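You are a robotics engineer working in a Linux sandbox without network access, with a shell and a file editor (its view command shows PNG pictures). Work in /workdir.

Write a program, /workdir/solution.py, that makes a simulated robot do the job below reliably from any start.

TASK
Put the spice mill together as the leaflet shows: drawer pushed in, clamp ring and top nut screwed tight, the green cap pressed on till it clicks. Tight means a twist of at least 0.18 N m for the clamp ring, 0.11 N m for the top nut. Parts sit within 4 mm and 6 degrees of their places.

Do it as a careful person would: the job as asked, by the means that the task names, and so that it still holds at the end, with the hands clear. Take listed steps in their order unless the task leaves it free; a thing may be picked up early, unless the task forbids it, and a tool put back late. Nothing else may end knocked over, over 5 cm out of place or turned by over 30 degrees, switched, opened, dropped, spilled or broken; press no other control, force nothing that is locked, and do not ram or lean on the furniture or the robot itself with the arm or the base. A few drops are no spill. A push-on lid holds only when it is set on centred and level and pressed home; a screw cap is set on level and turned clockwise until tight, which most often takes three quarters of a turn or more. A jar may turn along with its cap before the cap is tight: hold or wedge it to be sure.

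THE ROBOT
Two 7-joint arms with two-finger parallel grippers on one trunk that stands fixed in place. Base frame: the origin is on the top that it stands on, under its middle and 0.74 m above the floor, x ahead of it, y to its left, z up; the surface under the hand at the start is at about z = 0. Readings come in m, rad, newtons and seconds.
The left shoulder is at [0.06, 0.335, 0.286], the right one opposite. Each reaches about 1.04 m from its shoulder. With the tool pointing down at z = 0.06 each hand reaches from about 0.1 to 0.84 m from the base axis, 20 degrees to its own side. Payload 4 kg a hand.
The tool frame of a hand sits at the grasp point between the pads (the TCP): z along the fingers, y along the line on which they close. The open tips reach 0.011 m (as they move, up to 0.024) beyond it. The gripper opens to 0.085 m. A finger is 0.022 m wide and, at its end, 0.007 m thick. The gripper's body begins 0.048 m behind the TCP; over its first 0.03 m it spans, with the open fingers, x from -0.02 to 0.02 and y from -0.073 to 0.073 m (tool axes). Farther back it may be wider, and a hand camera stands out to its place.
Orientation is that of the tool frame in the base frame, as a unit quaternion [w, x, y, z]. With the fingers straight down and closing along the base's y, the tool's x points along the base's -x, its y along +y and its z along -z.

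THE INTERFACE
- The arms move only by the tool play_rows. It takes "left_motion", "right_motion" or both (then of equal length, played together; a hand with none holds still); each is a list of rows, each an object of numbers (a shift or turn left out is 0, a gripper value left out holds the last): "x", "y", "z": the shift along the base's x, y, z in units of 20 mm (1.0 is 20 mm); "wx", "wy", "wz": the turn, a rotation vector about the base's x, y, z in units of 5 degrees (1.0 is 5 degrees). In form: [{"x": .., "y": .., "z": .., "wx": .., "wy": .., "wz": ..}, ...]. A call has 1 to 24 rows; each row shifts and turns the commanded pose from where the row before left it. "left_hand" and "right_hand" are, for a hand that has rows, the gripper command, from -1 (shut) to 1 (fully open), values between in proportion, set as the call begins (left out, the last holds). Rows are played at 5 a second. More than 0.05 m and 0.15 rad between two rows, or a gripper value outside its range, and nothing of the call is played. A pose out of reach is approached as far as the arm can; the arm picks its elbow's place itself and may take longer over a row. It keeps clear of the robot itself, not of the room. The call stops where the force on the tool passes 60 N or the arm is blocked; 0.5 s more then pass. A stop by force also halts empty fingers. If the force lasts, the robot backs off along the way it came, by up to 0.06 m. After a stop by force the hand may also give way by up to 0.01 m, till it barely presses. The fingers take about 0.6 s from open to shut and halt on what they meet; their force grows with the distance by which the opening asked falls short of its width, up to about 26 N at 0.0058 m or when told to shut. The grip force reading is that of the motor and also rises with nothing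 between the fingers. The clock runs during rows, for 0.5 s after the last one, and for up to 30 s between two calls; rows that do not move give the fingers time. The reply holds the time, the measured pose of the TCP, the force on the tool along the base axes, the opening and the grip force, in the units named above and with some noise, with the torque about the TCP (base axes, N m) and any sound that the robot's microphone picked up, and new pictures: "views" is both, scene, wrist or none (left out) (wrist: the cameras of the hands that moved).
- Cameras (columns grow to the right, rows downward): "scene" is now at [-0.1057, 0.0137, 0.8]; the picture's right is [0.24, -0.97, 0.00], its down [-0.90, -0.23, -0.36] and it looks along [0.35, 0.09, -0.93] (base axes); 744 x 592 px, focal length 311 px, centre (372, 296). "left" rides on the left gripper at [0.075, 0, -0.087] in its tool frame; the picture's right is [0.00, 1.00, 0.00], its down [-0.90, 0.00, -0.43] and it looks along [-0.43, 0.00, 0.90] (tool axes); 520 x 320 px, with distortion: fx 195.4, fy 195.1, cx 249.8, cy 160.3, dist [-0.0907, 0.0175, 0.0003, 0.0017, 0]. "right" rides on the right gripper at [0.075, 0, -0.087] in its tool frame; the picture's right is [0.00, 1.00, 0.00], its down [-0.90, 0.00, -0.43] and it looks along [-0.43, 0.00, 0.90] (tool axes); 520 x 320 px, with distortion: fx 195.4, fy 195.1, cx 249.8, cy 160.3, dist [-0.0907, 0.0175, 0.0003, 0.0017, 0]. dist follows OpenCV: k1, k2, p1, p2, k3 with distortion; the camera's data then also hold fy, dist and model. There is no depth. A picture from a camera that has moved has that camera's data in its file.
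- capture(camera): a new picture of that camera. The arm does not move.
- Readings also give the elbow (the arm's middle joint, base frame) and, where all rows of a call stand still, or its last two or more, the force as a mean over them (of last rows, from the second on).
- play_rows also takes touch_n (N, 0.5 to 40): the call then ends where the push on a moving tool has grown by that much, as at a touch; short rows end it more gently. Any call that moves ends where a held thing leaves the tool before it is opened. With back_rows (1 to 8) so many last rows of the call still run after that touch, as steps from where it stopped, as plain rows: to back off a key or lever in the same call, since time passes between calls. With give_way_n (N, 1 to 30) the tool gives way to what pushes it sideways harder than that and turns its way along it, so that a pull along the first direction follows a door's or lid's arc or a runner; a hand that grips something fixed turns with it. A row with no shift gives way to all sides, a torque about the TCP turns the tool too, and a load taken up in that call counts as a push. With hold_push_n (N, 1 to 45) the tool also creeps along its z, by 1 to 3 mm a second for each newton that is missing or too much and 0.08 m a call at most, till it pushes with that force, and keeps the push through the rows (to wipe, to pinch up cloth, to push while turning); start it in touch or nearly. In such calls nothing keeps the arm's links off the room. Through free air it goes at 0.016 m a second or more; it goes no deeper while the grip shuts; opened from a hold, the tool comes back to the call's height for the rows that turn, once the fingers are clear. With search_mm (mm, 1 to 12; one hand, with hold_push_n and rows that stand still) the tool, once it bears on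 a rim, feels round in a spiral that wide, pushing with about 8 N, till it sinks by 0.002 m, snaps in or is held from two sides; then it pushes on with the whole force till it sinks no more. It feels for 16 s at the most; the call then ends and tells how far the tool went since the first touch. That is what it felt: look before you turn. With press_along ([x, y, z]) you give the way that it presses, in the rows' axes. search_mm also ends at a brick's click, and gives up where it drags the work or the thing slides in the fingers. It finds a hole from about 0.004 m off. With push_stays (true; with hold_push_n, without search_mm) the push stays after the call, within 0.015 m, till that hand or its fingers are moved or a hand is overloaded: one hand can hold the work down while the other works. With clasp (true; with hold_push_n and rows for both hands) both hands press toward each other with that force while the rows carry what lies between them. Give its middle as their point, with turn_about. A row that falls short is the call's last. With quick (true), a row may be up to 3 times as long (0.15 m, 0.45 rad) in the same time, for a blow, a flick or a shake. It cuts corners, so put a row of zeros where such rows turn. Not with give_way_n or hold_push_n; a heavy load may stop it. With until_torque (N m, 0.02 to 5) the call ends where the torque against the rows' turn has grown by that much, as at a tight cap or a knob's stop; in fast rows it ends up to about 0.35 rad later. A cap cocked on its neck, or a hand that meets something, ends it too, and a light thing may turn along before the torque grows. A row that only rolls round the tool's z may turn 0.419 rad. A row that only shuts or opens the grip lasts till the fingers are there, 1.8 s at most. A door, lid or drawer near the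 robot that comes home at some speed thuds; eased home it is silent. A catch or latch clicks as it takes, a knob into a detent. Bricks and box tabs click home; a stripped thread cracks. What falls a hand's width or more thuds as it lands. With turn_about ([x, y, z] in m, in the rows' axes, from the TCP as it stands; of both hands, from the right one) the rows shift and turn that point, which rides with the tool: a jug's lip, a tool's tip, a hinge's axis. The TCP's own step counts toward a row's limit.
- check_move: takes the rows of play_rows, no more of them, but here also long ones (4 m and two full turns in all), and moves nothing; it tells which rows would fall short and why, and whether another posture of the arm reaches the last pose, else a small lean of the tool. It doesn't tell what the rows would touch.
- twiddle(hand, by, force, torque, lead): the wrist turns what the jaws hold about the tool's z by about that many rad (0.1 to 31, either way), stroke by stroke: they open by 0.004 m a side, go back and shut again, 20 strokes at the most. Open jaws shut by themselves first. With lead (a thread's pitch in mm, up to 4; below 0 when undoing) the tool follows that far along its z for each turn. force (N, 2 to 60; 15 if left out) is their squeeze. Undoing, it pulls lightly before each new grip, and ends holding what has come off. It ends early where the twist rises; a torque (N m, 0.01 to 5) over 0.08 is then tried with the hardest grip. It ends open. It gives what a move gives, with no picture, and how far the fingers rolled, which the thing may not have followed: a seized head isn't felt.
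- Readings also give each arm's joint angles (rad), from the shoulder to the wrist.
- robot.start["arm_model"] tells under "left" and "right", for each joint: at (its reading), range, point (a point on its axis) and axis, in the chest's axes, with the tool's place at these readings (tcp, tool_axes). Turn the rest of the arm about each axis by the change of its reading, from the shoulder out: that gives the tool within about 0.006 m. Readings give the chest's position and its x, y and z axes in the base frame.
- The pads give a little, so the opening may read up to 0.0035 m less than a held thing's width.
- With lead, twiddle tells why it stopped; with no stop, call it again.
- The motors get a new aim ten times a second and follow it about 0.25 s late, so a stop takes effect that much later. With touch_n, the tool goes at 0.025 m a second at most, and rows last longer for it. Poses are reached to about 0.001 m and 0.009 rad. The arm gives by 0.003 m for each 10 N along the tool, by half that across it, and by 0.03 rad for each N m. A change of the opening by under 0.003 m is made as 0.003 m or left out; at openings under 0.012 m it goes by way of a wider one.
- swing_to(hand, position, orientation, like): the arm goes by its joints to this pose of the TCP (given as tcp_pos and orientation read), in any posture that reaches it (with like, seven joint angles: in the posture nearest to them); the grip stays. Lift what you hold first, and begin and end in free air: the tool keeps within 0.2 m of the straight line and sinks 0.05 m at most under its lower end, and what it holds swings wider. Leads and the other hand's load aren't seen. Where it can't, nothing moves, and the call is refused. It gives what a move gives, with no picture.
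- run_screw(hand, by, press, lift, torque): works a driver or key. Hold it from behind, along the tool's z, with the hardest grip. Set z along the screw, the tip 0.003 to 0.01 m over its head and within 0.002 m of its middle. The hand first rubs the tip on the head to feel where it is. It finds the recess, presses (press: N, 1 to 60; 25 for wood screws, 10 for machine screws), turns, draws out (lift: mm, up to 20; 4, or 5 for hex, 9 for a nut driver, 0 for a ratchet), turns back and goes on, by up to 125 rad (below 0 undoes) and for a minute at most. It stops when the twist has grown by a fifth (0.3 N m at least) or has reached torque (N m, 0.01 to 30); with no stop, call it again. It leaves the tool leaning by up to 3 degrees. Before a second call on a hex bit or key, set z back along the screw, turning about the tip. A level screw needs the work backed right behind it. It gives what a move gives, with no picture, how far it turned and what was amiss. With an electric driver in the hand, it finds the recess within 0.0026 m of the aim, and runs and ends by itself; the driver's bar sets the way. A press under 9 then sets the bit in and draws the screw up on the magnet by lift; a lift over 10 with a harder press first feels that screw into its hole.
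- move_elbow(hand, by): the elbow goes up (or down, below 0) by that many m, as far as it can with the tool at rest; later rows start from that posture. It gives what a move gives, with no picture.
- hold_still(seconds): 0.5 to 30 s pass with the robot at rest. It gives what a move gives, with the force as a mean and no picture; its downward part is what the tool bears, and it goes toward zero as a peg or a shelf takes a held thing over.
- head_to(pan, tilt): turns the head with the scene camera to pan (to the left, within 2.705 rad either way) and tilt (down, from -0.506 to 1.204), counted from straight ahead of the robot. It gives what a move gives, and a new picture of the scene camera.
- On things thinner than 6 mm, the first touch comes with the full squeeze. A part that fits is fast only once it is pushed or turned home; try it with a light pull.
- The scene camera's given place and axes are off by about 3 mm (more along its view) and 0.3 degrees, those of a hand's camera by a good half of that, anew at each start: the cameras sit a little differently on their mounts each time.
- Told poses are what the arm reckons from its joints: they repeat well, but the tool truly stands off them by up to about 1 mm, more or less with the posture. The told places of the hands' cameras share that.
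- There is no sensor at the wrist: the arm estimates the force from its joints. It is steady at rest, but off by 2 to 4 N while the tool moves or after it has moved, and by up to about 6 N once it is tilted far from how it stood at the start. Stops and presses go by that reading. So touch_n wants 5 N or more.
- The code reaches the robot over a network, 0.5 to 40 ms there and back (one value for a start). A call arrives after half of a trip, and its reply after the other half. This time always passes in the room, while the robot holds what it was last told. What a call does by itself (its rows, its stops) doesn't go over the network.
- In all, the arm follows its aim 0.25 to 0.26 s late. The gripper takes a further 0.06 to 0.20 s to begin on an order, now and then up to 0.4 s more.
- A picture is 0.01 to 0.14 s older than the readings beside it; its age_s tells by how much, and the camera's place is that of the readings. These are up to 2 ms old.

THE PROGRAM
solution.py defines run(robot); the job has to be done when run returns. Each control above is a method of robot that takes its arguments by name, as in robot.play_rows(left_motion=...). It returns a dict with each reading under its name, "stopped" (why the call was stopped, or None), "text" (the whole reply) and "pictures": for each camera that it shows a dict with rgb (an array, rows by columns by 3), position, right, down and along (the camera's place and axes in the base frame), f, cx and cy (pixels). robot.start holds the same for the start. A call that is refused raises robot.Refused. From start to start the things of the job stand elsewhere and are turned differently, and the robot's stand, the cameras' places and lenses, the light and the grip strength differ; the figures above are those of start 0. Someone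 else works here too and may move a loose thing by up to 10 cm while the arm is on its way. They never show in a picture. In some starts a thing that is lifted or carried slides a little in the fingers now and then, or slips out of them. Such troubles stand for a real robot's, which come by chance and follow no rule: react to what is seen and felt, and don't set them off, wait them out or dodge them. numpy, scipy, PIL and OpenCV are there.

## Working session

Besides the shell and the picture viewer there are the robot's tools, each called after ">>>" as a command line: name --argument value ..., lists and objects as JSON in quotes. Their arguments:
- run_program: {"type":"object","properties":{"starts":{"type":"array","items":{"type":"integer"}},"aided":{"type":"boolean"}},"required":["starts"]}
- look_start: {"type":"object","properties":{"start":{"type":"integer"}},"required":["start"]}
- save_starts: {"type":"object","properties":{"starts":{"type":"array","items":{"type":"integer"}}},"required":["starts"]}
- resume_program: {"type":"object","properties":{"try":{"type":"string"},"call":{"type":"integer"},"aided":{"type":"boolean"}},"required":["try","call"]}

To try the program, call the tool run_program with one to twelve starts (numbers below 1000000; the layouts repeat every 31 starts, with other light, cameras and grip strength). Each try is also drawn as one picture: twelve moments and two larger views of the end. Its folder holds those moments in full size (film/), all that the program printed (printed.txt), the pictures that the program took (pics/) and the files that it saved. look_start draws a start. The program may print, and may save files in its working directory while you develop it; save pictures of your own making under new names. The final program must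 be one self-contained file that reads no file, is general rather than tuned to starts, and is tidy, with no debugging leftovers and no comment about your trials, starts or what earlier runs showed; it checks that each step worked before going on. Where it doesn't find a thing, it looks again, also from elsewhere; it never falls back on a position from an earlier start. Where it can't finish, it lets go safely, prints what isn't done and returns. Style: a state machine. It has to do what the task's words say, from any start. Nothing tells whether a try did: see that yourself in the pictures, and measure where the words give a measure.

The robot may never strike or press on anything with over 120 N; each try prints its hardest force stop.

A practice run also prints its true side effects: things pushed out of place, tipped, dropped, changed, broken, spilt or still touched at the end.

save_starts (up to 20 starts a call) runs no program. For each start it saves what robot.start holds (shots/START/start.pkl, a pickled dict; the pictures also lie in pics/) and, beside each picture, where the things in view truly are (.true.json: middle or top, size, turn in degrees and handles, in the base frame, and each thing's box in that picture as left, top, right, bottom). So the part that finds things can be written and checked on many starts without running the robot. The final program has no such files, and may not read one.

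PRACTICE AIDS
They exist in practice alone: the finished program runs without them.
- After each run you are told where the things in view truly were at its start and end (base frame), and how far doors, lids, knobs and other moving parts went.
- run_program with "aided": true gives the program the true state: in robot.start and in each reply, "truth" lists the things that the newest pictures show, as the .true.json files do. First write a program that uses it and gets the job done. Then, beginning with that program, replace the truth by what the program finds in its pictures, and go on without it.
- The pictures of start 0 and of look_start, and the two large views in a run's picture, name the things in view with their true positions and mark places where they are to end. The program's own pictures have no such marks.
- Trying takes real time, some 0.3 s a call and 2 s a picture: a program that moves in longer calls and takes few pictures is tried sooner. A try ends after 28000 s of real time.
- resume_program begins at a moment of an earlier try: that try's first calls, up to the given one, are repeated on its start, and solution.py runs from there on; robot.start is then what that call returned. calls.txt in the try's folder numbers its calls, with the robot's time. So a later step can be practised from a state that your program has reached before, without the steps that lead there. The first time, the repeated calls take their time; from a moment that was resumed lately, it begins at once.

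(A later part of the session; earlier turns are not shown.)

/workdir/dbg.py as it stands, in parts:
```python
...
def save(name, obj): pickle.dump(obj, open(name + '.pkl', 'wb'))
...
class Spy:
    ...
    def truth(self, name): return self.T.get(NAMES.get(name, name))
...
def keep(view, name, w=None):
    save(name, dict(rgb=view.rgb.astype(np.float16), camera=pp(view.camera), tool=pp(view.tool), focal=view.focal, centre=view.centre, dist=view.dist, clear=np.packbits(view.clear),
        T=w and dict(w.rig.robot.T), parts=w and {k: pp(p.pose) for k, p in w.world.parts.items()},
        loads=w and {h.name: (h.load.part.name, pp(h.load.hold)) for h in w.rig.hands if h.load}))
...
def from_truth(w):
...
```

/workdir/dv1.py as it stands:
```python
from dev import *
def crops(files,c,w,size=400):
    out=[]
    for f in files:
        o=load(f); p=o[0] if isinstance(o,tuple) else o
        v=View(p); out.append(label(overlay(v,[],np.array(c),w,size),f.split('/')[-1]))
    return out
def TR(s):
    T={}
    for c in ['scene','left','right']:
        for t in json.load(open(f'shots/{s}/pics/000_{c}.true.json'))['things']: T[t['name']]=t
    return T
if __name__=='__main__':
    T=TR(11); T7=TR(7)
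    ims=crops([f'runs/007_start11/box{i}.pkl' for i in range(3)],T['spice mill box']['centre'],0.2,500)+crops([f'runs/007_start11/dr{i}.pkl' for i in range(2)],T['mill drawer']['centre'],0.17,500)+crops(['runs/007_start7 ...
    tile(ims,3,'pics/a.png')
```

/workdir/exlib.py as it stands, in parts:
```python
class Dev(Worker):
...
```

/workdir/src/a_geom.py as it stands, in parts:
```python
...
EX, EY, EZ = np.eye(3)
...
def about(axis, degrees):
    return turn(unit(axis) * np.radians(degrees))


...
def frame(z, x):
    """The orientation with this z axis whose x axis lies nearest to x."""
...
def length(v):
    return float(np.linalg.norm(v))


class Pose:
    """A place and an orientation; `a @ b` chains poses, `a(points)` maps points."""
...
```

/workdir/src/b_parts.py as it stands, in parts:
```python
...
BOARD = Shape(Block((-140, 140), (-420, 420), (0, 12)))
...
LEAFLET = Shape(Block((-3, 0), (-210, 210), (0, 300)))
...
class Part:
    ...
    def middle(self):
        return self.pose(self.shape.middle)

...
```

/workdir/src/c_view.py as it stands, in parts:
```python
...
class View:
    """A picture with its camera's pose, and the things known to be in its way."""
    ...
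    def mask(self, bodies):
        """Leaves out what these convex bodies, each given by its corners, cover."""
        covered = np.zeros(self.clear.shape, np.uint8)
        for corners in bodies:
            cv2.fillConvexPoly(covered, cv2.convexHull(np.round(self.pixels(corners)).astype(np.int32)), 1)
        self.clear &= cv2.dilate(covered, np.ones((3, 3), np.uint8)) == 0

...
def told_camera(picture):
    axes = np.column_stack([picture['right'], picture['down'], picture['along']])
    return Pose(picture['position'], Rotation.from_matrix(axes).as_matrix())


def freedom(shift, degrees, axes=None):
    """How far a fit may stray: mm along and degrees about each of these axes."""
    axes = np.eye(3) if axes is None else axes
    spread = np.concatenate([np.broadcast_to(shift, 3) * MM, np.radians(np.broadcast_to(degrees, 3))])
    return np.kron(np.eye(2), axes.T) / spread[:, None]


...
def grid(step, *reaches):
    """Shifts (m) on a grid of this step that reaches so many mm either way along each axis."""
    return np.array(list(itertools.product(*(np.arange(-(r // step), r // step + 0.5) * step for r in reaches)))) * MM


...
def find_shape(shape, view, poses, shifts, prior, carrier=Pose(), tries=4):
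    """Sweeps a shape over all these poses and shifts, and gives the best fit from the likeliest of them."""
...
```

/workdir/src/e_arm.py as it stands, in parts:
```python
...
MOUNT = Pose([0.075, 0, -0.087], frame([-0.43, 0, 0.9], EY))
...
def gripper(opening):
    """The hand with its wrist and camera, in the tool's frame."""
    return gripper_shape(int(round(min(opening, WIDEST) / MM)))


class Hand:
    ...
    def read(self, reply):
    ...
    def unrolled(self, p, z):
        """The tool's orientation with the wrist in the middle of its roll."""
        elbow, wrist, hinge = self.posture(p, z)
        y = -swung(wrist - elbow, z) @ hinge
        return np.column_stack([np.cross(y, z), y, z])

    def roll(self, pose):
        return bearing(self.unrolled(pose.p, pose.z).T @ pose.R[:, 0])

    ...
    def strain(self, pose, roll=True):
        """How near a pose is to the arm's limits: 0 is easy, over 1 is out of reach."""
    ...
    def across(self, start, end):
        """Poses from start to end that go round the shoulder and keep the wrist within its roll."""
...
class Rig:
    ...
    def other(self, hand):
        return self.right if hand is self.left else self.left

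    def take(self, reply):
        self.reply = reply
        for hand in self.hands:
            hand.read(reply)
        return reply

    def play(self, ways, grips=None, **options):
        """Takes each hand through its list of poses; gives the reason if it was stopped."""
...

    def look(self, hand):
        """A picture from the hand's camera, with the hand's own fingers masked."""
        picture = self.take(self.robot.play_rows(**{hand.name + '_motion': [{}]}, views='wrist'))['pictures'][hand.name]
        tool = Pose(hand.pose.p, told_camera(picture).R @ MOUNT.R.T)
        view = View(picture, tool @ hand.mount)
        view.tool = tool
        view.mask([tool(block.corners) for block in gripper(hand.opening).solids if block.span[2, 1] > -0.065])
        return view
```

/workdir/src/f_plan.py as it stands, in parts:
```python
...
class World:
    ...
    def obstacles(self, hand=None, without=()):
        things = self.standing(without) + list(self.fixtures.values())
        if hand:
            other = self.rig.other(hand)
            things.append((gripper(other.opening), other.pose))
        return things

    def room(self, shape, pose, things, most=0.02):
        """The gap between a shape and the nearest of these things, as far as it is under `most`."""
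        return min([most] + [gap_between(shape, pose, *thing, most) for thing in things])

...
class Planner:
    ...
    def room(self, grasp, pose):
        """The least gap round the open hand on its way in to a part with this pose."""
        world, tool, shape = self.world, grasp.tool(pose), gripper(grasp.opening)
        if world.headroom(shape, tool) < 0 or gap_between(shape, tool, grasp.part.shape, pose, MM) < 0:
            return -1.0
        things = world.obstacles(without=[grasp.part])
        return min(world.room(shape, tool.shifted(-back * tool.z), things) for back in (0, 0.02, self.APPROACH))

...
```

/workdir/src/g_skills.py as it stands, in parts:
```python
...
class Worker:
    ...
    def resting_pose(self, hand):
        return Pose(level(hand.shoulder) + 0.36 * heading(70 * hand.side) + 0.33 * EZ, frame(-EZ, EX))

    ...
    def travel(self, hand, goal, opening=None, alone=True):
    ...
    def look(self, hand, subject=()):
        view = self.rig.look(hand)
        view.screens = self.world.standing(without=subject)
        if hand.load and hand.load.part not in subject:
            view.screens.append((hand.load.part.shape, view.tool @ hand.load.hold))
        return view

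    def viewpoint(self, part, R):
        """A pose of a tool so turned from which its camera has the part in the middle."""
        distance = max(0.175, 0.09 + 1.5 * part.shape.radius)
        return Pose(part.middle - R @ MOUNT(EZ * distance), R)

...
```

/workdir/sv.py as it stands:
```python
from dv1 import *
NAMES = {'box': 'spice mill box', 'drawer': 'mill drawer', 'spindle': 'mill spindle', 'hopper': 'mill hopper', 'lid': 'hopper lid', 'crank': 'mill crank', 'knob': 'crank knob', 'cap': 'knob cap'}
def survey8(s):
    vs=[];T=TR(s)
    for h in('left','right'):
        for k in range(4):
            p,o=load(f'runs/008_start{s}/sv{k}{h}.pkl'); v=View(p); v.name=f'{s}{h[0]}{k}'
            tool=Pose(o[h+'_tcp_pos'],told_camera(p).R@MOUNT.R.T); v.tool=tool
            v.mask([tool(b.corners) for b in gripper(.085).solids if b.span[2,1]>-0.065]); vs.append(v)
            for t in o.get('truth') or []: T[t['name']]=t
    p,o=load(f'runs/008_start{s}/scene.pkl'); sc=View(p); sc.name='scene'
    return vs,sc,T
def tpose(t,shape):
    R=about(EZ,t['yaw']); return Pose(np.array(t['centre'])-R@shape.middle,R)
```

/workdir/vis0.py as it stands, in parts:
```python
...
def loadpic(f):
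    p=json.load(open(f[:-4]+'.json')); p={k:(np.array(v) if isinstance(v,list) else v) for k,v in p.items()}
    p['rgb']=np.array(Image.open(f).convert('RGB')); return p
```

View /workdir/pics/a.png

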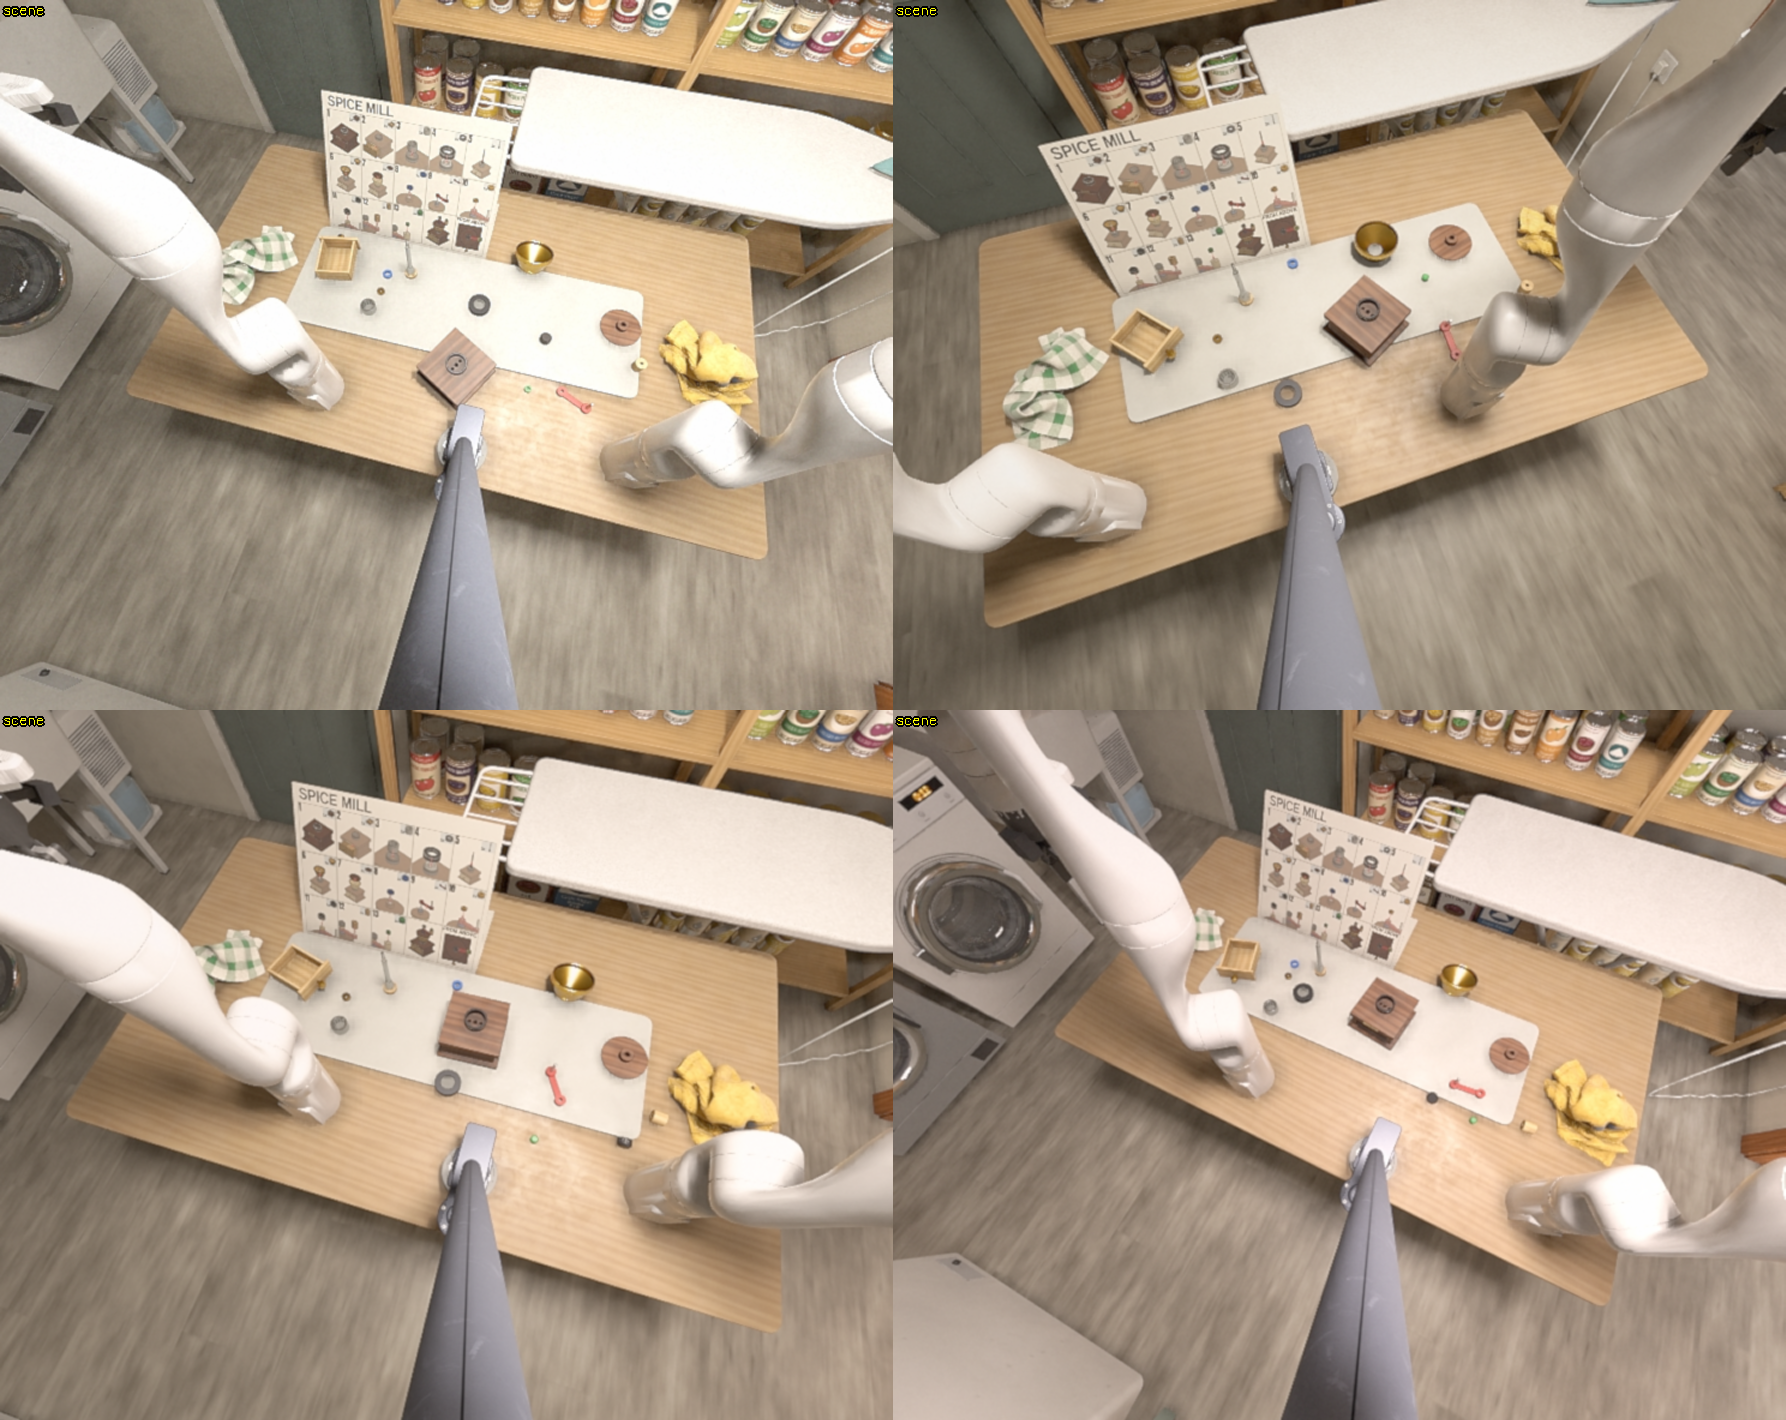

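View /workdir/pics/b.png

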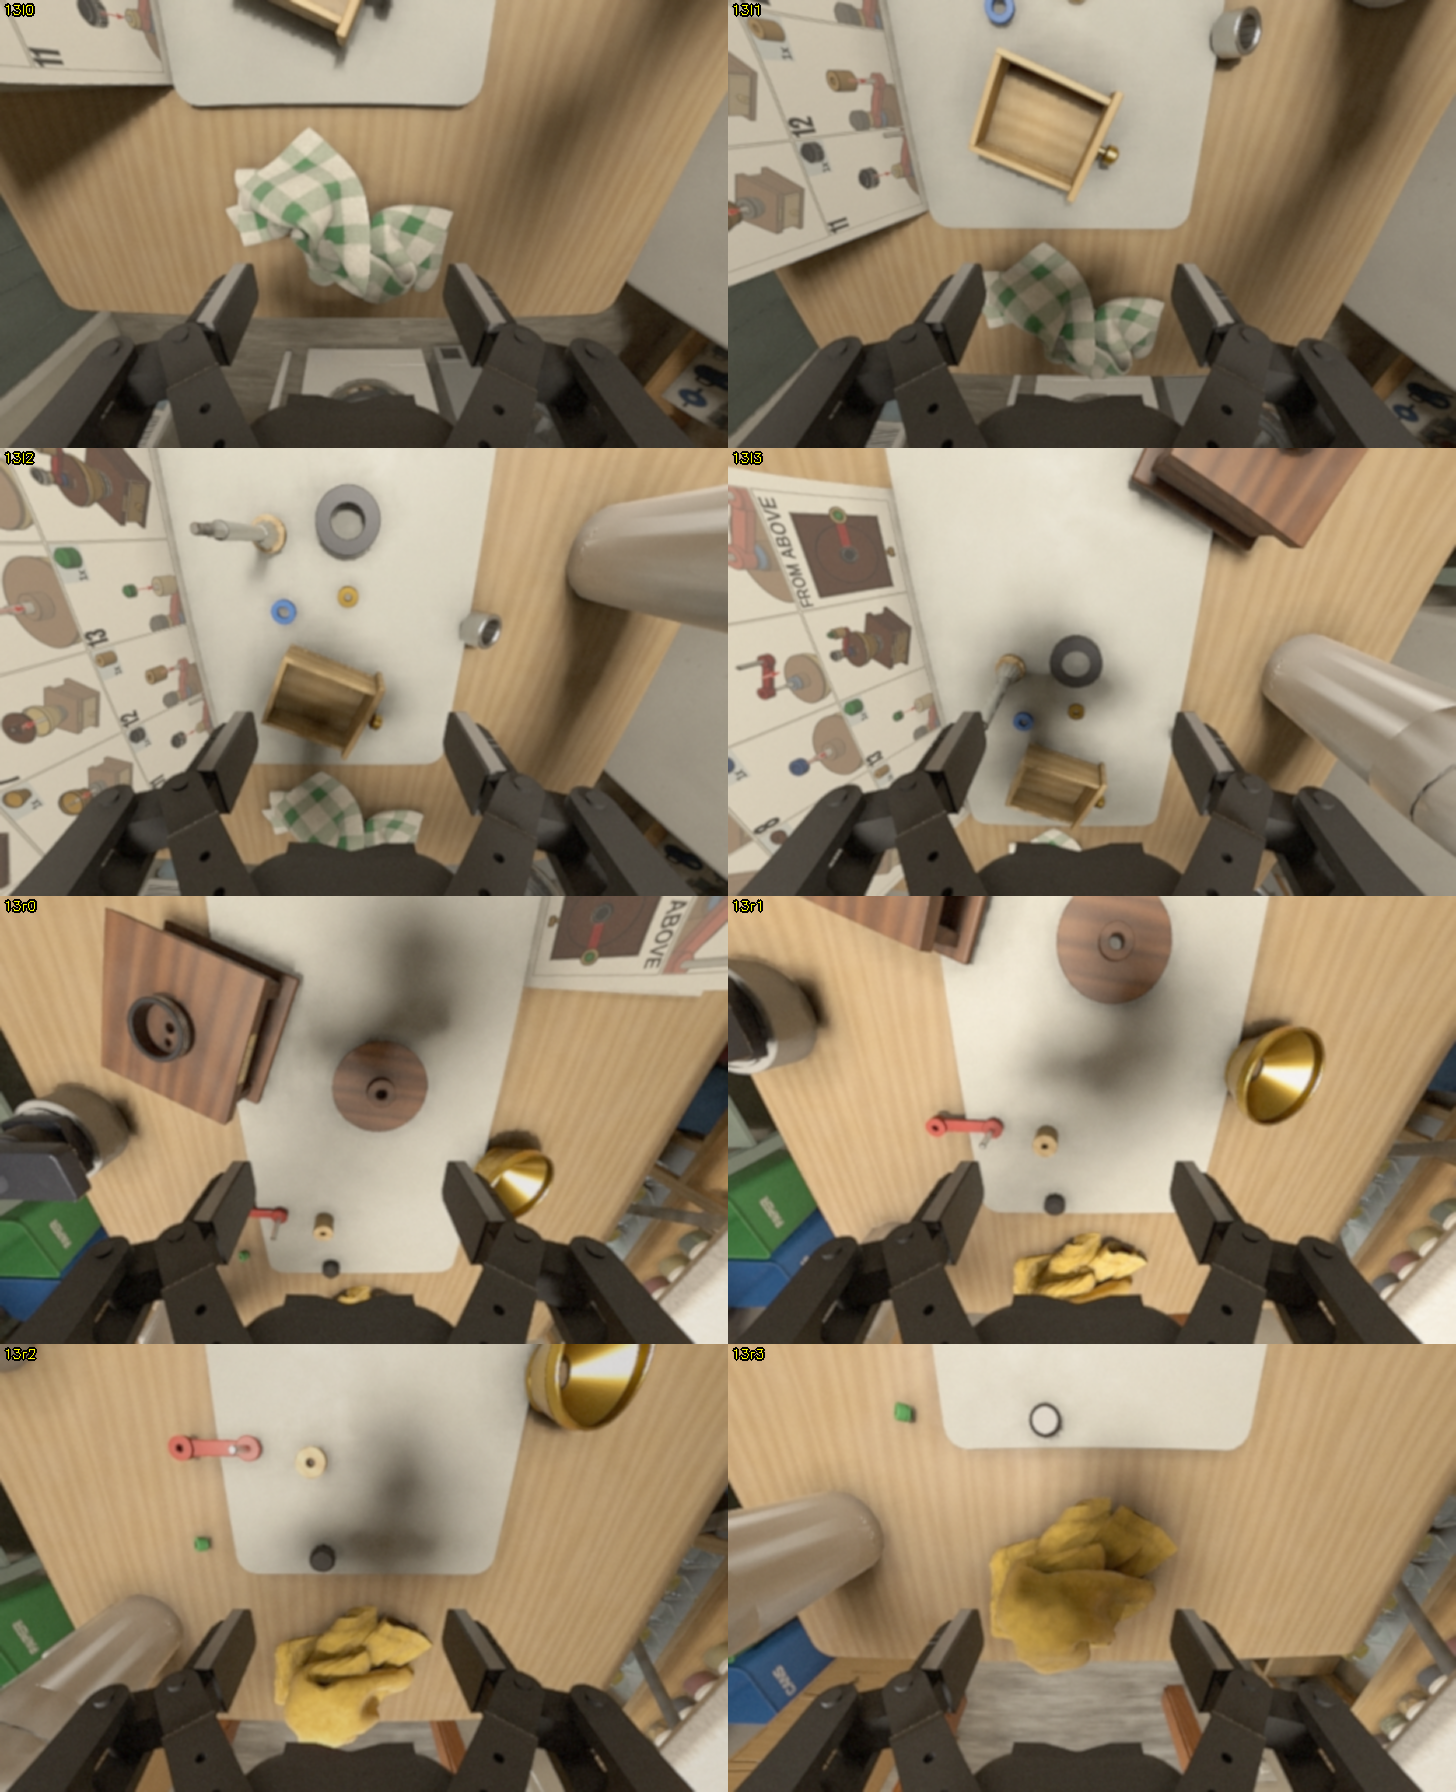

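```bash
cd /workdir; git init -q 2>/dev/null; printf 'runs\nshots\npics\nstart0\n__pycache__\n' > .gitignore; git add -A >/dev/null 2>&1; git -c user.name=a -c user.email=a@b commit -qm base 2>&1 | tail -1
mv src/g_skills.py src/h_skills.py
cat > src/g_find.py <<'EOF'


# ----------------------------------------------------------------------------
# Finding things in pictures
# ----------------------------------------------------------------------------

LEAFLET_LEAN = 28.7


def find_board(view):
    poses = [Pose([0.33, 0, 0], about(EZ, yaw)) for yaw in np.arange(-6, 6.1, 1.0)]
    return find_shape(BOARD, view, poses, grid(5, 120, 300, 0), freedom((10, 10, 0.1), (0.01, 0.01, 1)))


def find_leaflet(view, board):
    pose = board @ Pose([BOARD.high[0], 0, 0], about(EY, LEAFLET_LEAN))
    return find_shape(LEAFLET, view, [pose], grid(4, 40, 320, 0), freedom((10, 10, 3), (0.3, 2, 2)))
EOF
cat > t.py <<'EOF'
from sv import *
for s in range(16):
    v=View(loadpic(f'shots/{s}/pics/000_scene.png')); T=TR(s); t=time.time()
    f=find_board(v); g=find_leaflet(v,f.pose); b=T['white work board']
    print(s,(f.pose.p-b['centre'])[:2]*1e3,round(f.pose.yaw,1),b['yaw'],round(f.support,2),f.samples,'|',(g.pose.p-b['centre'])*1e3,round(g.pose.tilt,1),round(g.support,2),round(time.time()-t,1))
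for s in (0,1,2,5,7,13):
    vs,v,T=survey8(s);t=time.time()
    f=find_board(v); g=find_leaflet(v,f.pose); b=T['white work board']
    print(s,(f.pose.p-b['centre'])[:2]*1e3,round(f.pose.yaw,1),b['yaw'],round(f.support,2),f.samples,'|',(g.pose.p-b['centre'])*1e3,round(g.pose.tilt,1),round(g.support,2),round(time.time()-t,1))
EOF
python3 t.py
```

```text
bash: line 133: git: command not found
0 [-7.4  15.11] 0.0 -90.0 0.5 200 | [138.79 198.15 -13.25] 28.6 0.72 1.1
1 [-3.63  8.98] 0.1 -90.0 0.58 200 | [143.63 195.41 -11.3 ] 29.7 0.78 1.1
2 [-1.    7.26] 0.1 -90.0 0.61 200 | [145.83 195.78  -8.67] 29.8 0.76 1.1
3 [6.84 2.87] 0.3 -90.0 0.57 200 | [155.45 193.09 -10.61] 29.4 0.69 1.0
4 [6.2  3.57] 0.2 -90.0 0.63 200 | [154.14 194.37  -9.16] 29.4 0.76 1.0
5 [-3.1   0.01] -0.2 -90.0 0.53 200 | [145.19 186.2  -13.81] 28.1 0.56 1.0
6 [ 2.   -0.85] 0.1 -90.0 0.6 200 | [150.84 193.26 -12.32] 29.2 0.71 1.1
7 [ 0.05 -0.97] 0.1 -90.0 0.65 200 | [147.16 188.34  -9.74] 29.8 0.67 1.0
8 [1.9  5.67] -0.1 -90.0 0.59 200 | [149.87 194.01  -9.08] 29.7 0.76 1.0
9 [3.94 6.36] -0.1 -90.0 0.7 200 | [152.09 196.53  -7.59] 30.3 0.65 1.1
10 [ 1.04 -3.98] 0.1 -90.0 0.69 200 | [149.23 187.68  -9.65] 29.6 0.76 1.0
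11 [-1.27  6.52] 0.0 -90.0 0.71 200 | [147.01 195.26  -7.45] 30.2 0.67 1.1
12 [4.72 3.23] 0.3 -90.0 0.57 200 | [151.37 194.3   -7.45] 29.9 0.73 1.0
13 [-2.7   0.21] 0.1 -90.0 0.58 200 | [146.31 191.42  -9.21] 29.8 0.56 1.0
14 [-5.31  0.18] -0.2 -90.0 0.53 200 | [142.43 186.14 -13.46] 28.4 0.66 0.9
15 [-7.67  6.71] 0.5 -90.0 0.53 200 | [138.5  195.08 -11.07] 29.8 0.78 1.0
0 [-5.78  5.32] -0.3 -90.0 0.51 200 | [139.   198.14 -13.43] 28.5 0.76 1.1
1 [-3.64  3.58] 0.1 -90.0 0.57 200 | [143.51 195.42 -11.19] 29.7 0.79 1.1
2 [-1.02  7.29] 0.1 -90.0 0.61 200 | [145.73 195.9   -8.44] 29.8 0.79 1.1
5 [-3.11  0.13] -0.1 -90.0 0.53 200 | [145.46 186.25 -14.18] 28.2 0.67 1.1
7 [ 0.07 -1.04] 0.1 -90.0 0.65 200 | [146.94 188.44  -9.6 ] 29.9 0.79 1.1
13 [-2.69  0.54] 0.1 -90.0 0.65 200 | [145.   191.62  -8.12] 29.9 0.73 1.1
```

```bash
cd /workdir; rm -f .gitignore; mkdir -p bak; cp -r src bak/01
python3 - <<'EOF'
import re
p='src/e_arm.py'; s=open(p).read()
i=s.index('    def look(self, hand):')
s=s[:i]+'''    def look(self, *hands):
        """A picture from each hand's camera, with the hand's own fingers masked."""
        reply = self.take(self.robot.play_rows(**{hand.name + '_motion': [{}] for hand in hands}, views='wrist'))
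        views = []
        for hand in hands:
            picture = reply['pictures'][hand.name]
            tool = Pose(hand.pose.p, told_camera(picture).R @ MOUNT.R.T)
            view = View(picture, tool @ hand.mount)
            view.tool = tool
            view.mask([tool(block.corners) for block in gripper(hand.opening).solids if block.span[2, 1] > -0.065])
            views.append(view)
        return views

    def overview(self, pan):
        """A picture from the head's camera, turned by so many degrees."""
        return View(self.take(self.robot.head_to(pan=float(np.radians(pan)), tilt=1.2))['pictures']['scene'])
'''
open(p,'w').write(s)
p='src/h_skills.py'; s=open(p).read()
s=s.replace("view = self.rig.look(hand)\n","view, = self.rig.look(hand)\n")
open(p,'w').write(s)
EOF
cat > ex.py <<'EOF'

def run(robot):
    t0 = time.time(); s = Spy(robot); w = Dev(s); W = w.world; L, R = rig_hands = w.rig.hands
    w.rig.play({h: h.across(h.aim, w.resting_pose(h)) for h in w.rig.hands})
    v = w.rig.overview(0); keep(v, 'scene'); W.board = find_board(v).pose; W.fixtures['leaflet'] = (LEAFLET, find_leaflet(v, W.board).pose)
    stops = np.linspace(-0.05, 0.39, 5) + 0.075
    for k in range(5):
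        goals = {L: Pose([0.32, W.board.p[1] + stops[-1 - k], 0.2], frame(-EZ, -EY)), R: Pose([0.32, W.board.p[1] - stops[k], 0.2], frame(-EZ, EY))}
        st = w.rig.play({h: h.across(h.aim, goals[h]) for h in goals})
        for h, v in zip(w.rig.hands, w.rig.look(L, R)): keep(v, 'sv%d%s' % (k, h.name), w)
        print(k, st, [(round(h.roll(h.pose)), round(h.joints[2], 2), round(length(h.pose.p - goals[h].p) * 1e3, 1)) for h in goals])
    save('T0', s.T); print(time.time() - t0, w.rig.reply['time'])
    board = W.board; from_truth(w); W.board = board
    for p in sorted(W.parts.values(), key=lambda p: p.middle[1]):
        t = s.truth(p.name)
        if t['tilt'] == 0 and p.name not in ('top nut', 'cap', 'knob', 'crank'): continue
        h = L if p.middle[1] > 0 else R
        opts = [w.viewpoint(p, h.unrolled(p.middle, -EZ) @ about(EZ, r)) for h in (h,) for r in ((-45, 45) if t['tilt'] else (0,))]
        if max(h.strain(o) for o in opts) > 1:
            h = w.rig.other(h); opts = [w.viewpoint(p, h.unrolled(p.middle, -EZ) @ about(EZ, r)) for r in ((-45, 45) if t['tilt'] else (0,))]
        for k, o in enumerate(opts):
            if h.strain(o) > 1 or W.room(gripper(0.085), o, W.obstacles()) < 0.01: print('skip', p.name); continue
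            try: w.travel(h, o, 0.06)
            except Mishap as e: print(p.name, e); continue
            keep(w.look(h), 'cu_%s%d' % (p.name, k), w)
    print(time.time() - t0, w.rig.reply['time'])
EOF
./mk
```

```text
(no output)
```

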